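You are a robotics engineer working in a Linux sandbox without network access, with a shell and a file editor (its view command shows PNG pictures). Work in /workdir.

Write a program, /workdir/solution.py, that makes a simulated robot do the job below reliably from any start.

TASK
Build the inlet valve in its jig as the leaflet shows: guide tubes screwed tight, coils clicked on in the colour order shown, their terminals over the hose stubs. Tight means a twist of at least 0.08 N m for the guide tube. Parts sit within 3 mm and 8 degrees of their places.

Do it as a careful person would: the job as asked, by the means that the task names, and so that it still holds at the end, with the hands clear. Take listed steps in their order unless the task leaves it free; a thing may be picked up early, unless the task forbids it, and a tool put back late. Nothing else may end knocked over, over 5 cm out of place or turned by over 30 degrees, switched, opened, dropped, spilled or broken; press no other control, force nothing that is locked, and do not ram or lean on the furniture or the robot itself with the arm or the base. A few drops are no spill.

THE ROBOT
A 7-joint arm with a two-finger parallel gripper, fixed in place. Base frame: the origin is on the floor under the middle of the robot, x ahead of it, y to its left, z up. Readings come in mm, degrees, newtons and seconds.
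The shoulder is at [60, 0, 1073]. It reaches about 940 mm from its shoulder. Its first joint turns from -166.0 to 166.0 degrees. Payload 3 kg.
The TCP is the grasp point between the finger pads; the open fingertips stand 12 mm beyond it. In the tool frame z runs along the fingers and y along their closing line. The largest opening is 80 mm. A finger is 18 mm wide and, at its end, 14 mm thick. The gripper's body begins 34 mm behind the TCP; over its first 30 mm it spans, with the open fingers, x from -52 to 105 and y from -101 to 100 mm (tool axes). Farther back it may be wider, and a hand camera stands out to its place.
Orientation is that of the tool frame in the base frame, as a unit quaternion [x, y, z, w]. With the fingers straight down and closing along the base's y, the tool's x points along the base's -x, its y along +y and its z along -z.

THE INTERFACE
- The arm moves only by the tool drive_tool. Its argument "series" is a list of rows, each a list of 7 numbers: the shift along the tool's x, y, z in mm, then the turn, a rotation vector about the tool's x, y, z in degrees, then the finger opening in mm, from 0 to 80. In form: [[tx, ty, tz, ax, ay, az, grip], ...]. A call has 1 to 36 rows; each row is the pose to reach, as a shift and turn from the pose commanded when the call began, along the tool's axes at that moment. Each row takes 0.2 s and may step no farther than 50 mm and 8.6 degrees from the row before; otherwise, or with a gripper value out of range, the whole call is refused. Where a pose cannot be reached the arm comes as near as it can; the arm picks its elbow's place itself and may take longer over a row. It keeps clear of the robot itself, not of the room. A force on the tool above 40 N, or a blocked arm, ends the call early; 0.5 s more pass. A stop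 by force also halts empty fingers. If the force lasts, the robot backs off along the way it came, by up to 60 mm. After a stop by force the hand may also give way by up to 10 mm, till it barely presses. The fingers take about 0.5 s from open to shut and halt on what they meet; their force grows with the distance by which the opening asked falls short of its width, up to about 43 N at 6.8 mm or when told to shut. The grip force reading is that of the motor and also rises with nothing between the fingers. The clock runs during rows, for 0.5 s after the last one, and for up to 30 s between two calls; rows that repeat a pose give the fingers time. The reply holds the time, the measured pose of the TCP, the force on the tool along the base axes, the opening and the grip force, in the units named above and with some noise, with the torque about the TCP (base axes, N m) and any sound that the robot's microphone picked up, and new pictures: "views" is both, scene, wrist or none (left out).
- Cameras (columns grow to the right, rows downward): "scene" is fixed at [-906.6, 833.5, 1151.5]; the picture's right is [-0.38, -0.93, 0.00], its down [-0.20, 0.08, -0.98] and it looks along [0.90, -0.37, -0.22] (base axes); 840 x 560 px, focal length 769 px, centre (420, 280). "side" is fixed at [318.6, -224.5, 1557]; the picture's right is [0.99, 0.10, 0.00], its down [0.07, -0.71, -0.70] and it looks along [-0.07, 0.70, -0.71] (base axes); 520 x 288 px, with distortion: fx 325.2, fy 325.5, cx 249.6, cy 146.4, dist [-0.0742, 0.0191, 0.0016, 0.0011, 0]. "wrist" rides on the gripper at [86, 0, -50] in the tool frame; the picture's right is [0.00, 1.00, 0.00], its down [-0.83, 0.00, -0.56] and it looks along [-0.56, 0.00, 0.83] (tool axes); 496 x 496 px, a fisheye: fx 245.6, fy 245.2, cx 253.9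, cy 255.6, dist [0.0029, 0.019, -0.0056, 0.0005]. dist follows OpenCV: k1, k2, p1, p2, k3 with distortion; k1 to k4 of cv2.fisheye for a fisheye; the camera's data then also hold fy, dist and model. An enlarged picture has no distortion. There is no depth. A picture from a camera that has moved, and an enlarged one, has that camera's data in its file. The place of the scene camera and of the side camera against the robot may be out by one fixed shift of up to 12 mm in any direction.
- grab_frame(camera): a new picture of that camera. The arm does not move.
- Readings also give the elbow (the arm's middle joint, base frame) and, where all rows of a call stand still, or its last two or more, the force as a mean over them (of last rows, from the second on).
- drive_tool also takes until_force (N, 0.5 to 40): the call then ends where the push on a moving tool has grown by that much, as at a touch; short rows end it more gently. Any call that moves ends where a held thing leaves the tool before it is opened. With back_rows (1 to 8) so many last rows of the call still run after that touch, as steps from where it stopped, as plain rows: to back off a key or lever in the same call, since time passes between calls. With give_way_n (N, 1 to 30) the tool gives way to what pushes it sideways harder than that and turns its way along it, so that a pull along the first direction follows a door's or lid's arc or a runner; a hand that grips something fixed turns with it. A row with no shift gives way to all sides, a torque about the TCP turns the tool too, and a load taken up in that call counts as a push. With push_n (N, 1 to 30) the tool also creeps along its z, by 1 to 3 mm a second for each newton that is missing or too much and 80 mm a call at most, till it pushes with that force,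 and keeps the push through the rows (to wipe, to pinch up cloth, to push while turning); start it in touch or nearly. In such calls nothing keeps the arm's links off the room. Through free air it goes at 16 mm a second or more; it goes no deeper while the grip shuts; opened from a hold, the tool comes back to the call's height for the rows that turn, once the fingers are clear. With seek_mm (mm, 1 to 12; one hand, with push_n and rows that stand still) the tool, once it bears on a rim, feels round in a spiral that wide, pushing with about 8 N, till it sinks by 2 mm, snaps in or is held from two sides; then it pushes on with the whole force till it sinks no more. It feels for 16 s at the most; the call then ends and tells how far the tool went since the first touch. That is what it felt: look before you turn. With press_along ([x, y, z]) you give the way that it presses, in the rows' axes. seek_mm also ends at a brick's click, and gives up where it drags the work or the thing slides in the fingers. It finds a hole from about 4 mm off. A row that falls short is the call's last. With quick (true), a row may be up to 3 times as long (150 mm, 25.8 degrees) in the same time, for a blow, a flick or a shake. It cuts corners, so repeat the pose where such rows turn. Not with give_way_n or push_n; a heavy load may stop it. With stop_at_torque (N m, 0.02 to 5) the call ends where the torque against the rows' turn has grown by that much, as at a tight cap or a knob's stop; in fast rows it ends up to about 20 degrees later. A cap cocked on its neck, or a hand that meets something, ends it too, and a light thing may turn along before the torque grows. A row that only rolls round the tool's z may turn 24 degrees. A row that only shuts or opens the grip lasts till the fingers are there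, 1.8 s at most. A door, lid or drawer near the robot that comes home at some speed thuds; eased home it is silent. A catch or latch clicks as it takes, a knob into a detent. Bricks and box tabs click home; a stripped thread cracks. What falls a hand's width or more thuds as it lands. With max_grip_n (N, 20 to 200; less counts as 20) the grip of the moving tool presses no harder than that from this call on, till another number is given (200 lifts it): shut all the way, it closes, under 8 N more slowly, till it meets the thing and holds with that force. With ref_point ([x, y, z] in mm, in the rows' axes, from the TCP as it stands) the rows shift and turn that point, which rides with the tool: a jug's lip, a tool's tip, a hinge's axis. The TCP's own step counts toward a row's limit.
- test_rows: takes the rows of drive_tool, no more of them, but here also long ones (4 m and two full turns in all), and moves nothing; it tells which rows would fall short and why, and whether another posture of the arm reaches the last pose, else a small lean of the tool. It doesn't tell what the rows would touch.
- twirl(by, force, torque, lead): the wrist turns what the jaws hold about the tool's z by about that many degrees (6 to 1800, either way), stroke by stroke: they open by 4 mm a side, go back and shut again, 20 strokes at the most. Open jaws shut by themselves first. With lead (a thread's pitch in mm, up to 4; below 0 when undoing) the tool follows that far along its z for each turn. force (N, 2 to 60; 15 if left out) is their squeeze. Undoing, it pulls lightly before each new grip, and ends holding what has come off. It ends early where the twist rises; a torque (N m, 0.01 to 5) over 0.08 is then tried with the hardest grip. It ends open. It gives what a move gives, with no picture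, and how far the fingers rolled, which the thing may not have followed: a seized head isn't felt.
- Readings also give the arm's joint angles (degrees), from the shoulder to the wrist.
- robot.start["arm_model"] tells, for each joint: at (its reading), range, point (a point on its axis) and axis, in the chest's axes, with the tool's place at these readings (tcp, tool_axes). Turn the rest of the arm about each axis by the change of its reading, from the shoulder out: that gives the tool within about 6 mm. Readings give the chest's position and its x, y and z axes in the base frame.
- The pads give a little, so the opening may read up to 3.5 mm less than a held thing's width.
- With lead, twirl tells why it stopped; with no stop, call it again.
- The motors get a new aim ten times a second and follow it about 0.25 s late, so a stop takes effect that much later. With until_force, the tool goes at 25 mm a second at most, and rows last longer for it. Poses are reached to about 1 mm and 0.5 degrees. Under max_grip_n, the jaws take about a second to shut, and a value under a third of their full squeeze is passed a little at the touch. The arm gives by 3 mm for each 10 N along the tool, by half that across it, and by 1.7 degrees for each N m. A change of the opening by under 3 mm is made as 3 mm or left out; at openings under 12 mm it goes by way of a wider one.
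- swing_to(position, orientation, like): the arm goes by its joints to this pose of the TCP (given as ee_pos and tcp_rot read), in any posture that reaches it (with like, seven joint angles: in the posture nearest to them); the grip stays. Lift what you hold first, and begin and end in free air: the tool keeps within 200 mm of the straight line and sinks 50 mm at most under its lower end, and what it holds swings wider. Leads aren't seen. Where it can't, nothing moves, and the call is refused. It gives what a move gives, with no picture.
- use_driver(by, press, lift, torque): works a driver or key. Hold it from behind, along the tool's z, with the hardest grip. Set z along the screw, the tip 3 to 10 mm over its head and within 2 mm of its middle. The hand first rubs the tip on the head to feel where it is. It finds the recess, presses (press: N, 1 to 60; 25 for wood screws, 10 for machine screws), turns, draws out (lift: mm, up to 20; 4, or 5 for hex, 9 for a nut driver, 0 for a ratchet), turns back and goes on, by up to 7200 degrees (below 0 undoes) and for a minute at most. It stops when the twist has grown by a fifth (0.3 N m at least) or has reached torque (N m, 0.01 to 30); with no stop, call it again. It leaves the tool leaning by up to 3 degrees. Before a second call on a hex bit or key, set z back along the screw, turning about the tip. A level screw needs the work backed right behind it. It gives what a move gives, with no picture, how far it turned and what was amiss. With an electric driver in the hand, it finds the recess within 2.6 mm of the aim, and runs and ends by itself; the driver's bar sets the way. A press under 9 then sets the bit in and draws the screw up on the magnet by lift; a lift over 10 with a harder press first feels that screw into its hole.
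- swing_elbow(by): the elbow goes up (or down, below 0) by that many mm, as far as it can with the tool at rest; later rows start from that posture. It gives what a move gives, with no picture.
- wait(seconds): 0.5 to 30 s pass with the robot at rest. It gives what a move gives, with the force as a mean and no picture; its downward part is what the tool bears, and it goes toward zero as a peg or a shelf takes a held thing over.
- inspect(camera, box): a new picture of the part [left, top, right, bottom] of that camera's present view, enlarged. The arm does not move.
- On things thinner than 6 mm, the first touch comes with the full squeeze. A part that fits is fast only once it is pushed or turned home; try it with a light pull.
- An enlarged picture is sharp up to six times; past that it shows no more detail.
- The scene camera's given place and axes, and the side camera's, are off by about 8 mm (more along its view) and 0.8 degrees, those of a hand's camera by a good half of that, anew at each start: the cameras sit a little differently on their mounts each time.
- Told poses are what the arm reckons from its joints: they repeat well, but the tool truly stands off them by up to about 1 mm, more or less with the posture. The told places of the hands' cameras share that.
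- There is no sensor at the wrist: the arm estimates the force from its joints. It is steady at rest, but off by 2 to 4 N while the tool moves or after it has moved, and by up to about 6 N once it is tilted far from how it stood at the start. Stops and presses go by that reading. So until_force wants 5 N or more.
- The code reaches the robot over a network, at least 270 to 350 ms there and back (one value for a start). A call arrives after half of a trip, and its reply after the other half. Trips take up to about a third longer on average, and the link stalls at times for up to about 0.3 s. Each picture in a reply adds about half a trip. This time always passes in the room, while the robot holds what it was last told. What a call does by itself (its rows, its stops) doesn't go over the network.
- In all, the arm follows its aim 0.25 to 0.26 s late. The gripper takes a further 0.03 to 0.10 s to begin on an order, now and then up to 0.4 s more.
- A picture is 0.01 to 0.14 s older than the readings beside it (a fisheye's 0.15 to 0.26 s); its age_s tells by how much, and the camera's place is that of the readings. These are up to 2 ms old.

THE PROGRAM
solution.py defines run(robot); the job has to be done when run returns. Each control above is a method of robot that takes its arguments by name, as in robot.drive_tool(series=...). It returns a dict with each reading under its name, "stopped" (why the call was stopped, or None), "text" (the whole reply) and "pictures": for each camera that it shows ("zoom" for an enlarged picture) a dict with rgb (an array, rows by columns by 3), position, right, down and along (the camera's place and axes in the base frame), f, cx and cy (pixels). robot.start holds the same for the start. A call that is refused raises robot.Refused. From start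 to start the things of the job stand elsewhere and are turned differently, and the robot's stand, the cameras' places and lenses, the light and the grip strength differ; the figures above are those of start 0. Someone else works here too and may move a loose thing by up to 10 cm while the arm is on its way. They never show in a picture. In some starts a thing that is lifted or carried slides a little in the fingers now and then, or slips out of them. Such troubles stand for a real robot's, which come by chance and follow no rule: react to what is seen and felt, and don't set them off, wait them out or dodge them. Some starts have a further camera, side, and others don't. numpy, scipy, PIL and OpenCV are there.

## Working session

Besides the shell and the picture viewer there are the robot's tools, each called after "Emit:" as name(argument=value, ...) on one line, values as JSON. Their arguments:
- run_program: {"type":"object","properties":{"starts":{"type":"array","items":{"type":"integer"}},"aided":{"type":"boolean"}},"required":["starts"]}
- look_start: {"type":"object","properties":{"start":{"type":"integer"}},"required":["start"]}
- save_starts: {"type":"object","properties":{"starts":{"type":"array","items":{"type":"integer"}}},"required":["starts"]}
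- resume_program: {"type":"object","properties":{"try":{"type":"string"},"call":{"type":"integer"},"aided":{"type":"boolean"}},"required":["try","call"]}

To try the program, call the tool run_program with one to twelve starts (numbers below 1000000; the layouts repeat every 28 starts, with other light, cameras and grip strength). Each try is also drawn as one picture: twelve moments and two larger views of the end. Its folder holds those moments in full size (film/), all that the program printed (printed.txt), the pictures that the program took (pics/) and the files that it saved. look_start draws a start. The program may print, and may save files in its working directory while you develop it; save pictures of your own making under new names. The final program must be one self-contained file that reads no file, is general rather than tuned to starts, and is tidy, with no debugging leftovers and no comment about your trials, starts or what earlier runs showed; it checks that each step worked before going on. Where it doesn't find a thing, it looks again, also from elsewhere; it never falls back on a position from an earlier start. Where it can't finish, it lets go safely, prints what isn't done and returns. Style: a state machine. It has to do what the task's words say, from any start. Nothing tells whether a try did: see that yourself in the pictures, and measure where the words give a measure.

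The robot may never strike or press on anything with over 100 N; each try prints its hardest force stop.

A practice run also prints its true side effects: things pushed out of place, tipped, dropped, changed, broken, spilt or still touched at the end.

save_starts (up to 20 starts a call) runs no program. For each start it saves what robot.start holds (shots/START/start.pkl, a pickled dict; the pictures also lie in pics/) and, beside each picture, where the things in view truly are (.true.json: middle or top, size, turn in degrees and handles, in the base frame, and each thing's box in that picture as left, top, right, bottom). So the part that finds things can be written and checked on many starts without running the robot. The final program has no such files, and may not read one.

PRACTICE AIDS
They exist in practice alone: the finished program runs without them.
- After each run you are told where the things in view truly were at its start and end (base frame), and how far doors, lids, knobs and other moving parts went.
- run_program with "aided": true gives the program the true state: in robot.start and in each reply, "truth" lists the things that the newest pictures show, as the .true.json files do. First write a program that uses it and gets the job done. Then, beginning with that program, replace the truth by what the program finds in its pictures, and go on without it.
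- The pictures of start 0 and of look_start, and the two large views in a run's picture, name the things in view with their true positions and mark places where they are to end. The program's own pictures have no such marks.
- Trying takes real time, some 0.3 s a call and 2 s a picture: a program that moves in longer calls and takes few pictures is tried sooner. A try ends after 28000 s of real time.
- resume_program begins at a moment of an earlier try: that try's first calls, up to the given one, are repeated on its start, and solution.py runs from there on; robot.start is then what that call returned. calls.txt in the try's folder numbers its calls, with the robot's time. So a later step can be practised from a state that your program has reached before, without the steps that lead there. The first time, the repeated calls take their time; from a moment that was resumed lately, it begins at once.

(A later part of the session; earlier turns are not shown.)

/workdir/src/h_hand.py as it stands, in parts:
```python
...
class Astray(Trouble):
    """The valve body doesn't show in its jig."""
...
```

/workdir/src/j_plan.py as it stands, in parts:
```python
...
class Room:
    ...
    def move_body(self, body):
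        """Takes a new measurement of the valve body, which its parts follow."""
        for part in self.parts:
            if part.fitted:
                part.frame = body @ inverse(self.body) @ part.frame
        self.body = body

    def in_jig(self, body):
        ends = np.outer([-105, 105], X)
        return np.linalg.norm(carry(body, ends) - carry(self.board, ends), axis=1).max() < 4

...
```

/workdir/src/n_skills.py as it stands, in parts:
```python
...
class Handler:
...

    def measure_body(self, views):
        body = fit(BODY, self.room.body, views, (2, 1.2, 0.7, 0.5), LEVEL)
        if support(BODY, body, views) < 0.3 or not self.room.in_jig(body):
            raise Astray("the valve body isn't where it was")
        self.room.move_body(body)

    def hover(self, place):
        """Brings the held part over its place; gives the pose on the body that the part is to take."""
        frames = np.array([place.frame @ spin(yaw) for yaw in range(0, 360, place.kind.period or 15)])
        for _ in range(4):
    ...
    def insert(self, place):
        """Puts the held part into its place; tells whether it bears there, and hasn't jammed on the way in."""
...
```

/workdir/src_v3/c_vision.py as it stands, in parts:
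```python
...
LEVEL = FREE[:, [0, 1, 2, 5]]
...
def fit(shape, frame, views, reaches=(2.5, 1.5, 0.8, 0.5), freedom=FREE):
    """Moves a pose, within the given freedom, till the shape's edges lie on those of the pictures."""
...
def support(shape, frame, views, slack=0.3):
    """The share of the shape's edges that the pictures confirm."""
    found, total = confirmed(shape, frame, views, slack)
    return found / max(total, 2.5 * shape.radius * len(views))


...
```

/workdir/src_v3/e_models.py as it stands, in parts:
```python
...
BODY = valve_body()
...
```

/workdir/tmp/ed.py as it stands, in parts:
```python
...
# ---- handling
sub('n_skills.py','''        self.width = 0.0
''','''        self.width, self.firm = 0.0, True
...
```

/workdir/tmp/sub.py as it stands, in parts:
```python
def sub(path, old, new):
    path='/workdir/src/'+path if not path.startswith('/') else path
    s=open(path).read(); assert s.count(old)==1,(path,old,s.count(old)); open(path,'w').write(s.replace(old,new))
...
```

```bash
cd /workdir; python3 - <<'EOF'
import sys; sys.path.insert(0,'tmp')
from sub import *
sub('n_skills.py','''    def measure_body(self, views):
        body = fit(BODY, self.room.body, views, (2, 1.2, 0.7, 0.5), LEVEL)
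        if support(BODY, body, views) < 0.3 or not self.room.in_jig(body):
            raise Astray("the valve body isn't where it was")
        self.room.move_body(body)
''','''    def measure_body(self, views):
        """Follows the valve body's play in its jig, where the pictures show it well enough."""
        body = fit(BODY, self.room.body, views, (2, 1.2, 0.7, 0.5), LEVEL)
        score = support(BODY, body, views)
        if score < 0.2 or not self.room.in_jig(body):
            raise Astray("the valve body isn't where it was")
        if score > 0.35:
            self.room.move_body(body)
''')
EOF
cat src/a_geometry.py src/b_shapes.py; sed -n 1,90p src/c_vision.py; cat src/d_kin.py
```

```text
"""Builds the inlet valve in its jig.

Lengths are in mm and angles in degrees. A pose is a 4x4 matrix. The program finds the board and the valve body,
calibrates the hand camera on the body, reads the coil order off the leaflet and then takes the parts in the leaflet's
order. Each part is located by fitting its model to picture edges, stood up if it lies, carried, put in and checked.
"""
from collections import Counter
from contextlib import suppress
from dataclasses import dataclass, replace
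from enum import Enum
from functools import cached_property
from itertools import takewhile

import cv2
import numpy as np
from scipy import ndimage
from scipy.spatial.transform import Rotation

# ---------------------------------------------------------------------------------------------------------------------
# Poses
# ---------------------------------------------------------------------------------------------------------------------

X, Y, Z = np.eye(3)
DOWN = np.diag([-1.0, 1.0, -1.0])


def unit(v):
    v = np.asarray(v, float)
    return v / np.maximum(np.linalg.norm(v, axis=-1, keepdims=True), 1e-12)


def turn(rotvec):
    return Rotation.from_rotvec(np.array(rotvec, float), degrees=True).as_matrix()


def rotvec(matrix):
    return Rotation.from_matrix(matrix).as_rotvec(degrees=True)


def pose(rotation=np.eye(3), position=(0, 0, 0)):
    result = np.eye(4)
    result[:3, :3], result[:3, 3] = rotation, position
    return result


def shift(x=0.0, y=0.0, z=0.0):
    return pose(position=(x, y, z))


def spin(degrees):
    return pose(turn(Z * degrees))


def inverse(frame):
    return pose(frame[:3, :3].T, -frame[:3, :3].T @ frame[:3, 3])


def carry(frame, points):
    return np.asarray(points, float) @ frame[:3, :3].T + frame[:3, 3]


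def moved(frame, by):
    return pose(frame[:3, :3], frame[:3, 3] + by)


def angle(a, b):
    return float(np.degrees(np.arccos(np.clip(unit(a) @ unit(b), -1, 1))))


def heading(v):
    return float(np.degrees(np.arctan2(v[1], v[0])))


def wrap(degrees, period=360):
    return (degrees + period / 2) % period - period / 2


def aligning(a, b):
    """The smallest rotation that takes direction a to direction b."""
    axis = np.cross(a, b)
    if np.linalg.norm(axis) < 1e-9:
        axis = np.cross(a, X if abs(a[0]) < 0.9 else Y)
    return turn(unit(axis) * angle(a, b))


def gap(a, b):
    """Distance and angle between two poses."""
    return np.linalg.norm(a[:3, 3] - b[:3, 3]), np.linalg.norm(rotvec(a[:3, :3].T @ b[:3, :3]))


def sphere_points(count):
    k = np.arange(count) + 0.5
    z, around = 1 - 2 * k / count, np.pi * (1 + 5 ** 0.5) * k
    return np.c_[np.sqrt(1 - z * z) * np.cos(around), np.sqrt(1 - z * z) * np.sin(around), z]


def grid(*axes):
    return np.stack(np.meshgrid(*axes, indexing="ij"), -1).reshape(-1, len(axes)).astype(float)


# ---------------------------------------------------------------------------------------------------------------------
# Shapes
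# ---------------------------------------------------------------------------------------------------------------------

FACETS = 40
VIEW_DIRECTIONS = sphere_points(700)
TEMPLATE_POINTS = 72


def circle(radius, z, facets=FACETS):
    around = (np.arange(facets) + 0.5) * 2 * np.pi / facets
    return np.c_[radius * np.cos(around), radius * np.sin(around), np.full(facets, z)]


def rounded_square(half, corner, z):
    ring = circle(corner, z)
    ring[:, :2] += np.sign(ring[:, :2]) * (half - corner)
    return ring


def lathe(*profile, facets=FACETS):
    """A solid of revolution as a stack of rings; the (radius, height) profile runs up the outside."""
    return np.array([circle(max(radius, 1e-3), z, facets) for radius, z in profile])


def block(xs, ys, zs):
    corners = np.array([[xs[1], ys[1]], [xs[0], ys[1]], [xs[0], ys[0]], [xs[1], ys[0]]], float)
    middle = corners.mean(0) + 1e-3 * (corners - corners.mean(0))
    return np.array([np.c_[ring, np.full(4, z)] for ring, z in
                     ((middle, zs[0]), (corners, zs[0]), (corners, zs[1]), (middle, zs[1]))])


class Shape:
    """A union of solids that can tell which of its edges show from a viewpoint."""

    def __init__(self, *solids, step=1.2):
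        quads, edges = [], []
        for rings in solids:
            beside = np.roll(rings, -1, 1)
            quad = np.stack([rings[:-1], beside[:-1], beside[1:], rings[1:]], 2)
            normal = unit(np.cross(quad[:, :, 2] - quad[:, :, 0], quad[:, :, 3] - quad[:, :, 1]))
            quads.append(np.concatenate([quad, normal[:, :, None]], 2).reshape(-1, 5, 3))
            edges.append(np.stack([rings[1:-1], beside[1:-1], normal[:-1], normal[1:]], 2).reshape(-1, 4, 3))
            edges.append(np.stack([rings[:-1], rings[1:], normal, np.roll(normal, 1, 1)], 2).reshape(-1, 4, 3))
        quads, edges = np.concatenate(quads), np.concatenate(edges)
        self.quads, self.normals = quads[:, :4], quads[:, 4]
        self.corners = np.unique(self.quads.reshape(-1, 3).round(2), axis=0)
        self.middle = (self.corners.min(0) + self.corners.max(0)) / 2
        self.radius = np.linalg.norm(self.corners - self.middle, axis=1).max()
        length = np.linalg.norm(edges[:, 1] - edges[:, 0], axis=1)
        bend = np.einsum("ij,ij->i", edges[:, 2], edges[:, 3])
        count = np.where((length > 0.2) & (bend < 0.9999), np.ceil(length / step), 0).astype(int)
        owner = np.repeat(np.arange(len(edges)), count)
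        along = (np.arange(len(owner)) - np.repeat(np.cumsum(count) - count, count) + 0.5) / count[owner]
        start, end, self.left, self.right = edges[owner].transpose(1, 0, 2)
        self.points, self.tangents = start + along[:, None] * (end - start), unit(end - start)
        self.lengths, self.sharp = length[owner] / count[owner], bend[owner] < 0.87
        self.hull = np.concatenate([self.corners[::3], self.points[::len(self.points) // 200 + 1]])
        self.templates = {}

    def hides(self, eye, points, margin=0.4):
        """Which points lie behind this shape as seen from the eye."""
        height = np.einsum("ij,ij->i", eye - self.quads[:, 0], self.normals)
        front = height > 0
        corners, rays = (self.quads[front] - eye).astype(np.float32), (points - eye).astype(np.float32)
        behind = rays @ self.normals[front].T.astype(np.float32) < -(height[front] + margin / 4).astype(np.float32)
        for k in range(4):
            behind &= rays @ np.cross(corners[:, k], corners[:, (k + 1) % 4] - corners[:, k]).T <= 0
        which, face = np.nonzero(behind)
        closing = -np.einsum("ij,ij->i", unit(rays[which]), self.normals[front][face])
        ahead = np.linalg.norm(rays[which], axis=1) - height[front][face] / closing
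        hidden = np.zeros(len(points), bool)
        hidden[which[ahead > margin]] = True
        return hidden

    def outline(self, eye):
        """Points, tangents and weights of the edges that show; outer edges weigh more than creases."""
        left, right = (np.einsum("ij,ij->i", eye - self.points, side) > 0 for side in (self.left, self.right))
        index = np.nonzero((left != right) | (self.sharp & left & right))[0]
        index = index[~self.hides(eye, self.points[index], 1.0)]
        weights = self.lengths[index] * np.where(left[index] != right[index], 1.0, 0.5)
        return self.points[index], self.tangents[index], weights

    def template(self, direction):
        """An evenly thinned outline from one of the fixed view directions."""
        if direction not in self.templates:
            points, tangents, weights = self.outline(self.middle + 250 * VIEW_DIRECTIONS[direction])
            total = np.cumsum(weights)
            index = np.searchsorted(total, (np.arange(TEMPLATE_POINTS) + 0.5) * total[-1] / TEMPLATE_POINTS)
            self.templates[direction] = np.stack([points[index], tangents[index]])
        return self.templates[direction]


# ---------------------------------------------------------------------------------------------------------------------
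# Pictures and model fitting
# ---------------------------------------------------------------------------------------------------------------------

EDGE_CONTRAST = 0.012
RESPONSE_BORDER = 100
CHANCE = 0.2


def sample(image, pixels):
    """Bilinear lookup; pixel coordinates have their origin at the picture's corner."""
    pixels = (pixels - 0.5).astype(np.float32)
    return cv2.remap(image, pixels[..., 0], pixels[..., 1], cv2.INTER_LINEAR, borderMode=cv2.BORDER_REPLICATE)


def tints(rgb):
    """For each colour, from 0 to 1, how clearly each pixel has it."""
    red, green, blue = np.moveaxis(np.log(cv2.GaussianBlur(rgb.astype(np.float32), (0, 0), 1.0) + 20), -1, 0)
    excess = {"red": red - np.maximum(green, blue) - 0.2, "green": green - np.maximum(red, blue) - 0.12,
              "blue": blue - np.maximum(red, green) - 0.27, "yellow": np.minimum(red, green) - blue - 0.42}
    return {colour: np.clip(more / 0.1, 0, 1) for colour, more in excess.items()}


class View:
    """One picture with its camera."""

    def __init__(self, picture, correction=np.eye(4)):
        self.rgb = np.asarray(picture["rgb"], np.uint8)
        self.told = pose(np.array([picture["right"], picture["down"], picture["along"]]).T, picture["position"])
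        self.frame = self.told @ correction
        self.focal = np.array([picture["f"], picture.get("fy", picture["f"])], float)
        self.centre = np.array([picture["cx"], picture["cy"]], float)
        self.model, self.dist = picture.get("model"), picture.get("dist")
        self.size = np.array(self.rgb.shape[1::-1])
        self.blockers = []
        self._responses = {}

    @property
    def eye(self):
        return self.frame[:3, 3]

    @cached_property
    def tones(self):
        """The picture with its dark end stretched, so that edges count alike in light and shade."""
        return np.log(cv2.GaussianBlur(self.rgb.astype(np.float32), (0, 0), 1.0) + 10.0)

    @cached_property
    def tints(self):
        return tints(self.rgb)

    def responses(self, shrink, spread):
        """For each of eight edge directions, how near each pixel of the shrunk picture is to such an edge."""
        if (shrink, spread) not in self._responses:
            dx, dy = (cv2.Sobel(self.tones, -1, *order, scale=1 / 8) for order in ((1, 0), (0, 1)))
            xx, yy, xy = (cv2.blur((a * b).mean(2), (3, 3)) for a, b in ((dx, dx), (dy, dy), (dx, dy)))
            power, direction = np.hypot(xx - yy, 2 * xy), np.arctan2(2 * xy, xx - yy) * 4 / np.pi
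            crest = power > 0.8 * cv2.blur(power, (7, 7))
            strength = crest * power / (power + (1.5 * EDGE_CONTRAST) ** 2)
            disc = cv2.getStructuringElement(cv2.MORPH_ELLIPSE, (2 * spread + 1,) * 2)
            layers = []
            for k in range(8):
                layer = strength * np.clip(1.6 - np.abs(wrap(direction - k, 8)), 0, 1).astype(np.float32)
                layer = cv2.GaussianBlur(cv2.dilate(layer, disc), (0, 0), 0.7 * spread)
                layers.append(np.pad(layer[shrink // 2::shrink, shrink // 2::shrink], RESPONSE_BORDER,
                                     constant_values=0.15))
            self._responses[shrink, spread] = (255 * np.array(layers)).astype(np.uint8)
        return self._responses[shrink, spread]

    def project(self, points):
        return self.lens((np.asarray(points, float) - self.eye) @ self.frame[:3, :3])

    def lens(self, local):
        depth = np.maximum(local[..., 2:], 1e-3)
        if self.model == "fisheye":
            radius = np.maximum(np.linalg.norm(local[..., :2], axis=-1, keepdims=True), 1e-9)
            off_axis = np.minimum(np.arctan2(radius, local[..., 2:]), 1.5)
            flat = local[..., :2] / radius * off_axis * np.polyval([*self.dist[::-1], 1], off_axis ** 2)
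        else:
            flat = local[..., :2] / depth
            if self.model:
                square = np.minimum((flat ** 2).sum(-1, keepdims=True), 2.0)
                flat = flat * (1 + self.dist[0] * square + self.dist[1] * square ** 2)
        return flat * self.focal + self.centre

    def rays(self, pixels):
        flat = (np.asarray(pixels, float) - self.centre) / self.focal
        return np.concatenate([flat, np.ones(flat.shape[:-1] + (1,))], -1) @ self.frame[:3, :3].T

    def inside(self, pixels, margin=0):
        return ((pixels > margin) & (pixels < self.size - margin)).all(-1)
# ---------------------------------------------------------------------------------------------------------------------
# The arm's kinematics
# ---------------------------------------------------------------------------------------------------------------------


class Kinematics:
    """Forward and inverse kinematics for batches of postures, from the model that the robot tells."""

    def __init__(self, start):
        model = start["arm_model"]
        chest = pose(np.array(start["chest axes"], float).T, start["chest position"])
        self.zero = np.array(model["at"], float)
        self.low, self.high = np.array(model["range"], float).T
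        self.points = carry(chest, model["point"])
        self.axes = unit(np.array(model["axis"], float) @ chest[:3, :3].T)
        self.tool = chest @ pose(Rotation.from_matrix(np.array(model["tool_axes"], float).T).as_matrix(), model["tcp"])
        self.shoulder = self.points[0]
        self.crosses = np.cross(np.eye(3)[None], self.axes[:, None])

    def forward(self, postures):
        """Joint points, joint axes and tool poses."""
        turns = np.radians(np.atleast_2d(postures) - self.zero)
        count = len(turns)
        rotation, offset = np.tile(np.eye(3), (count, 1, 1)), np.zeros((count, 3))
        points, axes = np.empty((count, 7, 3)), np.empty((count, 7, 3))
        for j, cross in enumerate(self.crosses):
            points[:, j], axes[:, j] = rotation @ self.points[j] + offset, rotation @ self.axes[j]
            sine, cosine = np.sin(turns[:, j, None, None]), np.cos(turns[:, j, None, None])
            rotation = rotation @ (np.eye(3) + sine * cross + (1 - cosine) * (cross @ cross))
            offset = points[:, j] - rotation @ self.points[j]
        tools = np.tile(np.eye(4), (count, 1, 1))
        tools[:, :3, :3], tools[:, :3, 3] = rotation @ self.tool[:3, :3], rotation @ self.tool[:3, 3] + offset
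        return points, axes, tools

    def strain(self, postures):
        """A cost that prefers an upright elbow and joints far from their ends, and its gradient."""
        ease = np.array([0, 0, 1 / 50, 0, 1 / 110, 0, 0])
        below, above = (np.maximum(25 - room, 0) / 12 for room in (postures - self.low, self.high - postures))
        cost = ((ease * postures) ** 2 + below ** 2 + above ** 2).sum(-1)
        return cost, 2 * (ease ** 2 * postures + (above - below) / 12)

    def converge(self, targets, postures, rounds=30, relax=True):
        """Damped least squares from the given postures; tells which of them arrived."""
        postures = np.array(postures, float)
        for k in range(rounds + 1):
            points, axes, tools = self.forward(postures)
            twist = Rotation.from_matrix(targets[:, :3, :3] @ tools[:, :3, :3].transpose(0, 2, 1)).as_rotvec()
            error = np.c_[(targets[:, :3, 3] - tools[:, :3, 3]) / 300, twist]
            size = np.linalg.norm(error, axis=1)
            if k == rounds:
                return postures, size < 0.002
            jacobian = np.concatenate([np.cross(axes, tools[:, None, :3, 3] - points) / 300, axes], 2)
            damping = (1e-4 + 0.05 * size)[:, None, None] * np.eye(6)
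            pseudo = jacobian @ np.linalg.inv(jacobian.transpose(0, 2, 1) @ jacobian + damping)
            drift = np.clip(-0.6 * np.degrees(self.strain(postures)[1]) * 5, -6, 6) * (relax and k < rounds - 7)
            error -= (np.radians(drift)[:, None] @ jacobian)[:, 0]
            step = np.degrees(pseudo @ error[..., None])[..., 0] + drift
            step /= np.maximum(np.abs(step).max(1, keepdims=True) / 25, 1)
            postures = np.clip(postures + step, self.low + 3, self.high - 3)

    def solutions(self, targets):
        """Several postures for each tool pose, with a cost that is infinite where the pose isn't reached."""
        targets = np.asarray(targets)
        out = targets[:, :3, 3] - 200 * targets[:, :3, 2] - self.shoulder
        seeds = []
        for swivel, wrist in ((0, 0), (-25, 75), (25, -75)):
            seed = np.tile([0.0, 20, swivel, 115, wrist, 60, 0], (len(targets), 1))
            seed[:, 0] = np.degrees(np.arctan2(out[:, 1], out[:, 0])) - swivel
            tools = self.forward(seed)[2]
            relative = tools[:, :3, :3].transpose(0, 2, 1) @ targets[:, :3, :3]
            roll = np.degrees(np.arctan2(relative[:, 1, 0] - relative[:, 0, 1], relative[:, 0, 0] + relative[:, 1, 1]))
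            middle = (self.low[6] + self.high[6]) / 2
            seed[:, 6] = np.clip(middle + wrap(roll - middle), self.low[6] + 5, self.high[6] - 5)
            seeds.append(seed)
        postures, arrived = self.converge(np.tile(targets, (len(seeds), 1, 1)), np.concatenate(seeds))
        cost = np.where(arrived, self.strain(postures)[0], np.inf)
        return postures.reshape(len(seeds), -1, 7).transpose(1, 0, 2), cost.reshape(len(seeds), -1).T
```

```bash
cd /workdir; cat src/i_parts.py src/k_sight.py
```

```text
# ---------------------------------------------------------------------------------------------------------------------
# The kinds of parts and the ways to hold them
# ---------------------------------------------------------------------------------------------------------------------

FINGER_MARGIN, HAND_MARGIN, ARM_MARGIN = 1.2, 6.0, 15.0
SPARE_OPENINGS = (14.0, 6.0, 3.0)


@dataclass
class Face:
    """Where the pads can press on a part: the closing line, the width along it and points midway between the pads."""
    closing: np.ndarray
    width: float
    points: np.ndarray


@dataclass
class Grips:
    """Tool poses in a part's frame, each with the part's width between the pads and a cost."""
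    tools: np.ndarray
    widths: np.ndarray
    costs: np.ndarray

    def __getitem__(self, index):
        return Grips(self.tools[index], self.widths[index], self.costs[index])

    def __len__(self):
        return len(self.costs)

    @staticmethod
    def joined(groups):
        return Grips(*(np.concatenate(column) for column in zip(*((g.tools, g.widths, g.costs) for g in groups))))

    def both_ways(self):
        """These grips, also with the hand turned half round."""
        return Grips.joined([self, Grips(self.tools @ spin(180), self.widths, self.costs)])

    def turned(self, step):
        """These grips all round the part's axis."""
        return Grips.joined([Grips(spin(yaw) @ self.tools, self.widths, self.costs) for yaw in range(0, 360, step)])


def side(radius, low, high):
    return Face(Y, 2 * radius, grid([0], [0], np.arange(low, high + 0.1)))


def face_grips(face, solids, middle):
    """The grips on a face that give the pads a long contact and keep the hand off the rest of the part."""
    base = aligning(Y, face.closing)
    flat = face.points @ base
    low, high, step = flat.min(0) - 15, flat.max(0) + 15, 0.9 if face.width < 20 else 2.5
    places = grid(np.arange(low[0], high[0], step), [flat[0, 1]], np.arange(low[2], high[2], 3.0)) @ base.T
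    groups = []
    for lean in range(0, 360, 6):
        rotation = base @ turn(Y * lean)
        local = ((face.points - places[:, None]) @ rotation)[..., ::2] - [0, (FINGER_TIP + PAD_TOP) / 2]
        on_pad = (np.abs(local) < [PAD_HALF - 0.5, (FINGER_TIP - PAD_TOP) / 2 - 0.5]).all(-1)
        weights = on_pad[..., None] / np.maximum(on_pad.sum(1), 1)[:, None, None]
        centre = (local * weights).sum(1)
        length = np.sqrt(12 * ((local - centre[:, None]) ** 2 * weights).sum((1, 2)))
        costs = (0.2 * np.maximum(14 - length, 0) + 0.08 * np.linalg.norm(centre, axis=1)
                 + 0.02 * np.linalg.norm(places - middle, axis=1))
        tools = np.tile(pose(rotation), (len(places), 1, 1))
        tools[:, :3, 3] = places
        groups.append(Grips(tools, np.full(len(places), face.width), costs)[length >= 5.5])
    grips = Grips.joined(groups)
    grips = grips[tool_clearance(solids, grips.tools, finger_points(face.width + 4)) > 1.5]
    return grips[tool_clearance(solids, grips.tools, PALM_POINTS) > 4]


def pinches(shape, frame):
    """The grips from above on any bit of a part at a pose that may just do to fetch it out of a corner."""
    points, groups = shape.points[::len(shape.points) // 500 + 1] - shape.middle, []
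    places = grid(np.arange(-24, 25, 2), [0], np.arange(-32, 5, 2))
    for yaw, lean, roll in grid(range(0, 180, 10), (-40, -20, 0, 20, 40), (-20, 0, 20)):
        rotation = frame[:3, :3].T @ turn(Z * yaw) @ DOWN @ turn(Y * lean) @ turn(X * roll)
        x, y, z = (points @ rotation).T
        depth = np.minimum(PAD_HALF - np.abs(x - places[:, :1]), FINGER_TIP - z + places[:, 2:])
        keep = ((depth > 2.5).sum(1) > 5) & (z.min() - places[:, 2] > -26)
        depth, at = depth[keep], places[keep]
        reaches, slopes, contacts = [], 0, []
        for way in (y, -y):
            reaches.append(np.where(depth > 0, way, -99).max(1))
            inner = np.where(depth > 2.5, way, -99).max(1)
            slopes = slopes + reaches[-1] - inner
            touching = (depth > 0) & (way > inner[:, None] - 0.7)
            contacts.append(touching @ np.c_[x, z] / touching.sum(1)[:, None])
        widths = sum(reaches)
        askew = np.linalg.norm(contacts[0] - contacts[1], axis=1) / (widths + 4)
        costs = 1.5 * slopes + 4 * askew + 0.03 * np.linalg.norm(sum(contacts), axis=1) + 8 / depth.max(1)
        tools = np.tile(pose(rotation), (len(at), 1, 1))
        tools[:, :3, 3] = shape.middle + (at + np.outer(reaches[0] - widths / 2, Y)) @ rotation.T
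        groups.append(Grips(tools, widths.round(), costs)[(widths > 3) & (slopes < 2) & (askew < 0.6)])
    return Grips.joined(groups)


@dataclass(eq=False)
class Kind:
    """A kind of part.

    period is its symmetry about z, 0 if it is round, and twin a turn that leaves it looking the same. rests are its
    tilts on a flat top, each with the flips needed to stand it up from there, and leans its tilts against the board's
    rim. Let go at a tilt of up to slack, it still drops into a rest. It can be held by its faces; it goes into the
    valve held by the first of them with the TCP at top_height, and there the fingers open by spare. A fit to pictures
    of it has a support of at least least_support.
    """
    name: str
    shape: Shape
    solids: list
    period: int
    rests: list
    slack: float
    faces: list
    top_height: float
    least_support: float
    spare: float = 8.0
    leans: tuple = ()
    twin: np.ndarray = None

    def __post_init__(self):
        self.rests = [(flips, self.resting(turn(tilt))) for flips, tilt in self.rests]

    def resting(self, rotation):
        return pose(rotation, -Z * (self.shape.corners @ rotation.T)[:, 2].min())

    @cached_property
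    def grips(self):
        grips = Grips.joined([face_grips(face, self.solids, self.shape.middle) for face in self.faces])
        return grips.both_ways() if self.period else grips.turned(15)

    @cached_property
    def top_grips(self):
        """The grips from straight above by which the part is put into the valve."""
        face = self.faces[0]
        tool = pose(turn(Z * (heading(face.closing) - 90)) @ DOWN, Z * self.top_height)
        return Grips(tool[None], np.array([face.width]), np.zeros(1)).turned(180 if self.period else 15)

    def levelled(self, frame):
        """The same pose, with a round part turned about its axis so that its y is level."""
        level = np.cross(Z, frame[:3, 2])
        if self.period or np.linalg.norm(level) < 0.02:
            return frame
        return frame @ spin(heading(level @ frame[:3, :3]) - 90)

    def twins(self, frame):
        """The poses that look the same as the given one, that nearest to a rest first."""
        frames = [frame] if self.twin is None else [frame, frame @ self.twin]
        return sorted(map(self.levelled, frames), key=lambda twin: round(self.nearest_rest(twin)[2]))

    def nearest_rest(self, frame):
        """The flips and the frame of the rest nearest to a pose, and the angle between the two."""
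        offs = [angle(self.levelled(frame)[2, :3], rest[2, :3]) for _, rest in self.rests]
        return *self.rests[int(np.argmin(offs))], min(offs)

    def flips(self, frame):
        """How many flips the part needs; one that leans counts as a little worse than its nearest rest."""
        flips, _, off = self.nearest_rest(frame)
        return flips + 0.5 * (off > 4)

    def release(self, rest, frame, slack):
        """A rest, tilted by some degrees toward a pose: let go like this, the part drops into the rest."""
        up, now = rest[2, :3], self.levelled(frame)[2, :3]
        return self.resting(rest[:3, :3] @ turn(unit(np.cross(now, up)) * min(slack, angle(up, now))))

    def toppled(self, frame, floor):
        """The rest on a floor of the given height into which the part drops from a pose."""
        frame = self.twins(frame)[0]
        rest = self.nearest_rest(frame)[1]
        return pose(aligning(frame[:3, :3] @ rest[2, :3], Z) @ frame[:3, :3], [*frame[:2, 3], floor + rest[2, 3]])

    @cached_property
    def orientations(self):
        """Rotations that cover every way in which the part can lie."""
        spins = [turn(Z * yaw) for yaw in (range(0, self.period, 12) if self.period else [0])]
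        return np.array([aligning(Z, axis) @ about for axis in sphere_points(280) for about in spins])


def patch(xs, ys, zs):
    return grid(*(np.arange(low, high + 0.1, 1.5) for low, high in (xs, ys, zs)))


TAB = Face(Y, 4.0, patch((-6, 6), (0, 0), (14, 26)))
BASKET, CUP, PIN, STEM = side(10, 0, 13), side(7.45, 4, 19), side(5, 1, 27), side(7.3, 20, 52)
YOKE = Face(X, 33.0, patch((0, 0), (-8.25, 8.25), (2, 29)))
COIL_ENDS = patch((-13.5, 13.5), (-13.5, 13.5), (15.5, 15.5))
ENDS = Face(Z, 31.0, COIL_ENDS[np.linalg.norm(COIL_ENDS[:, :2], axis=1) > 8])

STRAINERS = Kind(
    "strainer", STRAINER, [drum(10, 0, 13.5), box((-7, 7), (-2, 2), (13.5, 26.6))], period=180, twin=spin(180),
    rests=[(0, 0 * Y), (1, 90 * Y), (1, -90 * X)], slack=15, faces=[TAB, BASKET, Face(X, 20.0, BASKET.points)],
    top_height=27.5, least_support=0.42)
DIAPHRAGMS = Kind(
    "diaphragm", DIAPHRAGM, [drum(12, 0, 3.5), drum(7.45, 3.5, 19)], period=0,
    rests=[(0, 0 * Y), (1, 106.4 * Y), (2, 180 * Y)], leans=(40, 65, 130), slack=32, faces=[CUP],
    top_height=24.5, least_support=0.4)
PLUNGERS = Kind(
    "plunger", PLUNGER, [drum(5, 0, 28)], period=0, twin=shift(z=28) @ pose(turn(Y * 180)),
    rests=[(0, 0 * Y), (1, 90 * Y)], leans=(55,), slack=0, faces=[PIN],
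    top_height=24.0, least_support=0.47)
TUBES = Kind(
    "guide tube", TUBE, [drum(12, 0, 7.7), drum(15.3, 7.7, 19.5), drum(7.3, 19.5, 54.4)], period=0,
    rests=[(0, 0 * Y), (1, 102.5 * Y)], leans=(79, 126), slack=6, faces=[STEM],
    top_height=42.0, least_support=0.32)
COILS = Kind(
    "coil", COIL, [box((-15.25, 15.25), (-15.25, 15.25), (0, 31)), box((-16.5, 16.5), (-9, 9), (1, 30)),
                   box((-10, 10), (-20.5, -15), (16.5, 29.2)), box((-5.5, 5.5), (-29.6, -20), (19.6, 26.3))],
    period=360, rests=[(0, 0 * Y), (1, -90 * X), (1, 53 * X), (2, 90 * Y), (2, -90 * Y), (2, 180 * Y)], slack=15,
    faces=[YOKE, ENDS],
    top_height=29.0, least_support=0.37, spare=3.0)


@dataclass(eq=False)
class Part:
    kind: Kind
    frame: np.ndarray
    colour: str = None
    fitted: bool = False
    seen: bool = True
    cleared: bool = False
    failures: int = 0

    @property
    def middle(self):
        return carry(self.frame, self.kind.shape.middle)

    @property
    def solids(self):
        return [solid.placed(self.frame) for solid in self.kind.solids]

    @property
    def doubtful(self):
        """Whether so many tries at it have failed that it may be something else."""
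        return self.failures >= 3


# ---------------------------------------------------------------------------------------------------------------------
# Recognising parts
# ---------------------------------------------------------------------------------------------------------------------

CUBE_TURNS = [shift(z=15.5) @ pose(rotation) @ shift(z=-15.5) for rotation in Rotation.create_group("O").as_matrix()]
PATCH = 60.0
CLEAR_TURN = 6.0


def resting_poses(kind, room, point, offsets, step):
    """Rotations and middles of the ways to rest near a point or lean on the board's rim, and where each can be."""
    beyond = room.beyond_rim(point + offsets)
    ways = [(0, rest, beyond < 0) for _, rest in kind.rests]
    ways += [(BOARD_THICKNESS, rest, beyond > 1) for _, rest in kind.rests]
    ways += [(BOARD_THICKNESS, kind.resting(turn(Y * tilt)), np.abs(beyond - 6) < 16) for tilt in kind.leans]
    poses = []
    for depth, rest, possible in ways:
        middle = [*point[:2], room.board[2, 3] - depth + carry(rest, kind.shape.middle)[2]]
        yaws = [0] if not kind.period and abs(rest[2, 2]) > 0.99 else range(0, 360, step)
        poses += [(turn(Z * yaw) @ rest[:3, :3], middle, possible) for yaw in yaws if possible.any()]
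    return map(np.array, zip(*poses))


def lodged_poses(kind, room, point, offsets):
    """Rotations and middles of the ways to be lodged on the fixtures near a point, and where each can be."""
    poses = []
    for height in np.arange(6, 72, 4):
        middle = np.r_[point[:2], room.board[2, 3] + height]
        free, away = (nearest(solids, middle + offsets) for solids in (room.cores() + room.others(), room.fixtures()))
        possible = (free > 3.5) & (away < 0.9 * kind.shape.radius)
        poses += [(rotation, middle, possible) for rotation in kind.orientations if possible.any()]
    return map(np.array, zip(*poses))


class Recogniser:
    """Finds the pose of one part in pictures of it."""

    def __init__(self, part, views, room):
        self.part, self.kind, self.shape, self.views, self.room = part, part.kind, part.kind.shape, views, room

    def plausibility(self, frame):
        """1, or less where the part would float or sink."""
        return 1 / (1 + (max(self.room.footing(self.kind, frame, self.part) - 2, 0) / 4) ** 2)

    def merit(self, frame, slack=0.3):
        return max(evidence(self.shape, frame, self.views, slack), 1) * self.plausibility(frame)

    def credit(self, frame):
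        """The support for a pose, lessened if it is implausible or would hide edges of the valve that do show."""
        valve = [(BODY, self.room.body)] + [(part.kind.shape, part.frame) for part in self.room.parts if part.fitted]
        hidden = 0.0
        for view in self.views if nearest(self.room.cores(), frame[:3, 3]) < 70 else ():
            hidden += sum(evidence(*thing, [view]) for thing in valve)
            view.blockers.append((self.shape, frame))
            hidden -= sum(evidence(*thing, [view]) for thing in valve)
            view.blockers.pop()
        own = 1 - np.clip(hidden / max(evidence(self.shape, frame, self.views), 1), 0, 1)
        return support(self.shape, frame, self.views) * self.plausibility(frame) * own

    def best_fit(self, frames, reaches=(2.2, 1.2, 0.7)):
        return max((fit(self.shape, frame, self.views, reaches) for frame in frames), key=self.merit)

    def resting(self, point, span):
        steps = np.arange(-span, span + 0.1, 1.5)
        offsets = grid(steps, steps, [0])
        rotations, middles, possible = resting_poses(self.kind, self.room, point, offsets, 10)
        scores = scan(self.shape, rotations, middles, offsets, self.views, 1.0) * possible
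        return best_poses(self.shape, rotations, middles, offsets, scores, 4)

    def leaning(self, point):
        rotations, steps = self.kind.orientations, np.arange(-7.5, 7.6, 2.5)
        middles, offsets = np.tile(point, (len(rotations), 1)), grid(steps, steps, steps)
        scores = scan(self.shape, rotations, middles, offsets, self.views, 1.5)
        return best_poses(self.shape, rotations, middles, offsets, scores, 5)

    def polished(self, frame):
        """The best of the poses close to a fitted one."""
        tilts, steps = np.arange(-12, 13, 3), np.arange(-5, 5.1)
        rotations, offsets = frame[:3, :3] @ turn(grid(tilts, tilts, [0])), grid(steps, steps, steps)
        middle = carry(frame, self.shape.middle)
        scores = scan(self.shape, rotations, np.tile(middle, (len(rotations), 1)), offsets, self.views, 0.7)
        nearby = [pose(rotations[k], middle + offsets[scores[k].argmax()] - rotations[k] @ self.shape.middle)
                  for k in np.argsort(-scores.max(1))[:4]]
        return self.best_fit([frame] + nearby, (1.2, 0.7, 0.5))

    def settled(self, frame):
        """A pose that is nearly one of the part's rests, made exactly so."""
        frame = self.kind.twins(frame)[0]
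        _, rest, off = self.kind.nearest_rest(frame)
        middle = carry(frame, self.shape.middle)
        if off > 6 or abs(middle[2] - self.room.floor(middle) - carry(rest, self.shape.middle)[2]) > 2.5:
            return frame
        level = nudged(frame, np.r_[0, 0, 0, rotvec(aligning(frame[:3, :3] @ rest[2, :3], Z))], middle)
        level = fit(self.shape, level, self.views, (0.8, 0.5), LEVEL)
        if self.merit(level) < 0.7 * self.merit(frame):
            return frame
        return moved(level, Z * (self.room.floor(middle) + rest[2, 3] - level[2, 3]))

    def locate(self, span):
        """The part's pose within span mm of where it is thought to be, and its support."""
        frame = self.best_fit(self.resting(self.part.middle, span) + [self.part.frame])
        score = support(self.shape, frame, self.views)
        if score < 0.6 or self.kind.flips(self.kind.twins(frame)[0]) % 1:
            centre = carry(frame, self.shape.middle) if score > 0.4 else self.part.middle
            frame = self.best_fit([frame] + self.leaning(centre))
        if self.kind is COILS:
            turns = sorted((frame @ about for about in CUBE_TURNS), key=lambda turned: -self.merit(turned, 0.6))
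            frame = self.best_fit([frame] + turns[:4])
        frame = self.settled(self.polished(frame))
        return frame, self.credit(frame)

    def seated(self, target):
        """The part's pose at or near its place, however it is turned there, and its support."""
        turns = [target @ spin(yaw) for yaw in range(0, self.kind.period, 5)]
        turns.sort(key=lambda turned: -self.merit(turned, 0.6))
        frame = self.best_fit([self.polished(start) for start in [target] + turns[:1]], (0.7, 0.5))
        return frame, self.credit(frame)


def refit(kind, frame, views):
    """A part's pose fitted anew from close by, at the same tilt; a round part keeps its turn about its axis."""
    shape, steps = kind.shape, np.arange(-6, 6.1, 0.75)
    rotations = turn(np.arange(-12, 13, 3)[:, None] * Z) @ frame[:3, :3]
    middles, offsets = np.tile(carry(frame, shape.middle), (len(rotations), 1)), grid(steps, steps, [0])
    starts = [frame] + best_poses(shape, rotations, middles, offsets,
                                  scan(shape, rotations, middles, offsets, views, 0.7), 1)
    fits = [fit(shape, start, views, (2, 1.2, 0.7, 0.5), LEVEL if len(views) > 1 else SLIDING) for start in starts]
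    best = max(fits, key=lambda fitted: evidence(shape, fitted, views))
    return best if kind.period else pose(aligning(frame[:3, 2], best[:3, 2]) @ frame[:3, :3], best[:3, 3])


def refit_in_hand(shape, frame, tool, view):
    """The pose of a held part that may have slid along the fingers or clearly turned between them, and its support.

    The fits may also shift the part along the sight and between the pads, but only to make up for the camera's errors.
    """
    pivot, across, along = carry(tool, Z * (FINGER_TIP + PAD_TOP) / 2), tool[:3, 1], tool[:3, 2]
    shifts = np.c_[along, across, unit(carry(frame, shape.middle) - view.eye)]
    offsets = grid(np.arange(-10, 16, 0.7), [0], [-1.5, 0, 1.5]) @ shifts.T
    straight = np.r_[shifts, np.zeros((3, 3))]
    turning = np.c_[straight, np.r_[0, 0, 0, across]]
    rated = []
    for freedom, turns, prior in ((straight, [0], 1.0), (turning, range(-60, 61, 3), 0.87)):
        turned = np.array([nudged(frame, np.r_[0, 0, 0, across * by], pivot) for by in turns])
        rotations, middles = turned[:, :3, :3], turned[:, :3, :3] @ shape.middle + turned[:, :3, 3]
        scores = scan(shape, rotations, middles, offsets, [view], 0.6)
        for start in [frame] + best_poses(shape, rotations, middles, offsets, scores, 3):
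            fitted = fit(shape, start, [view], (1.2, 0.7, 0.5), freedom)
            slide, *errors = np.linalg.solve(shifts, carry(fitted @ inverse(frame), pivot) - pivot)
            merit = prior * evidence(shape, fitted, [view]) / (1 + (np.linalg.norm(errors) / 4) ** 4)
            clearly_turned = gap(fitted, frame)[1] > CLEAR_TURN
            found = moved(fitted, -shifts[:, 1:] @ errors) if clearly_turned else moved(frame, slide * along)
            rated.append((merit, found, support(shape, fitted, [view])))
    return max(rated, key=lambda entry: entry[0])[1:]


def colour_of(part, views):
    """The colour that shows most on a part."""
    shape = part.kind.shape
    points = carry(part.frame, shape.middle + 0.8 * (shape.points[::5] - shape.middle))[None]
    return max(views[0].tints, key=lambda colour: sum(sample(view.tints[colour], view.project(points)).mean()
                                                      for view in views))


def clearest_views(views, spot, count):
    """The views that show a whole patch best."""
    points = spot + grid([-PATCH / 2, 0, PATCH / 2], [-PATCH / 2, 0, PATCH / 2], [3, 22])
    rated = [(3 * view.blocked(points).mean() - view.scale(spot) + angle(view.eye - spot, Z) / 100, view)
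             for view in views if view.inside(view.project(points)).mean() > 0.9]
    return [view for _, view in sorted(rated, key=lambda entry: entry[0])[:count]]


class Search:
    """Suggests where parts are, from pictures of square patches of the workplace."""

    CELL, RIM = 2.5, 3
    RING = np.abs(np.linalg.norm(grid(range(-RIM, RIM + 1), range(-RIM, RIM + 1)), axis=1) - RIM).reshape(7, 7) < 0.6

    def __init__(self, views, room, spots, lodged):
        """With lodged, it looks on the fixtures instead of on the board and the table."""
        self.room, self.lodged = room, lodged
        self.patches = [(spot, clear) for spot in spots if len(clear := clearest_views(views, spot, 4)) > 1
                        and not (lodged and nearest(room.fixtures(), spot) > 0.75 * PATCH)]
        steps = np.arange(-PATCH / 2 - (self.RIM - 0.5) * self.CELL, PATCH / 2 + self.RIM * self.CELL, self.CELL)
        self.side = len(steps)
        self.offsets = grid(steps, steps, [0]) @ room.board[:3, :3].T

    def cells(self, spot):
        """The places of a patch's cells on the floor, and which of them to search: not its rim nor known things."""
        places = spot + self.offsets
        places[:, 2] = self.room.floor(places)
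        free = nearest(self.room.others() if self.lodged else self.room.things(), places + 7 * Z) > 3.5
        return places, free & np.pad(np.ones((self.side - 2 * self.RIM,) * 2, bool), self.RIM).ravel()

    def by_colour(self, kind, colour):
        """Poses at the places where the pictures agree on a colour, the likeliest first."""
        found, heights = [], (12, 27, 42, 57) if self.lodged else (10, 20, 30)
        for spot, views in self.patches:
            places, searched = self.cells(spot)
            share = 0
            for height in heights:
                pixels = [view.project(places + Z * height).reshape(self.side, -1, 2) for view in views]
                agreed = np.mean([sample(view.tints[colour], at) for view, at in zip(views, pixels)], 0) ** 3
                share = share + cv2.GaussianBlur(agreed, (0, 0), 8 / self.CELL).ravel() * searched
            found.append((share.max(), places[share.argmax()], views))
        for share, place, views in sorted(found, key=lambda entry: -entry[0]):
            if share > 0.03:
                recogniser = Recogniser(Part(kind, shift(*place)), views, self.room)
                lodged = [frame for height in heights if self.lodged for frame in recogniser.leaning(place + Z * height)]
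                yield recogniser.best_fit(recogniser.resting(place, 24) + lodged)

    def by_outline(self, kind):
        """Poses at which the part's outline fits the pictures clearly better than beside them, the likeliest first."""
        found = []
        for spot, views in self.patches:
            rotations, middles, possible = (lodged_poses(kind, self.room, spot, self.offsets) if self.lodged else
                                            resting_poses(kind, self.room, spot, self.offsets, 12))
            scores = scan(kind.shape, rotations, middles, self.offsets, views, 1.6).reshape(-1, self.side, self.side)
            scores -= (0.4 * ndimage.maximum_filter(scores, footprint=self.RING[None])
                       + 0.3 * ndimage.correlate(scores, self.RING[None] / self.RING.sum()))
            scores = scores.reshape(len(rotations), -1) * possible * self.cells(spot)[1]
            for _ in range(12 if self.lodged else 3):
                r, o = np.unravel_index(scores.argmax(), scores.shape)
                frame = pose(rotations[r], middles[r] + self.offsets[o] - rotations[r] @ kind.shape.middle)
                found.append((scores[r, o], frame, views))
                alike = np.abs(rotations[:, 2, 2] - rotations[r, 2, 2]) < 0.5
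                alike &= np.abs(middles[:, 2] - middles[r, 2]) < 10
                scores[np.ix_(alike, np.linalg.norm(self.offsets - self.offsets[o], axis=1) < 10)] = 0
        rated = []
        for score, frame, views in sorted(found, key=lambda entry: -entry[0])[:32]:
            recogniser = Recogniser(Part(kind, frame), views, self.room)
            frame = recogniser.best_fit([frame], (3, 2, 1.2))
            rated.append((score + 0.8 * recogniser.credit(frame), frame))
        return [frame for _, frame in sorted(rated, key=lambda entry: -entry[0])]

    def suggestions(self, kind, colour):
        """Poses that a part may have, the likeliest first."""
        return self.by_colour(kind, colour) if colour else self.by_outline(kind)
```

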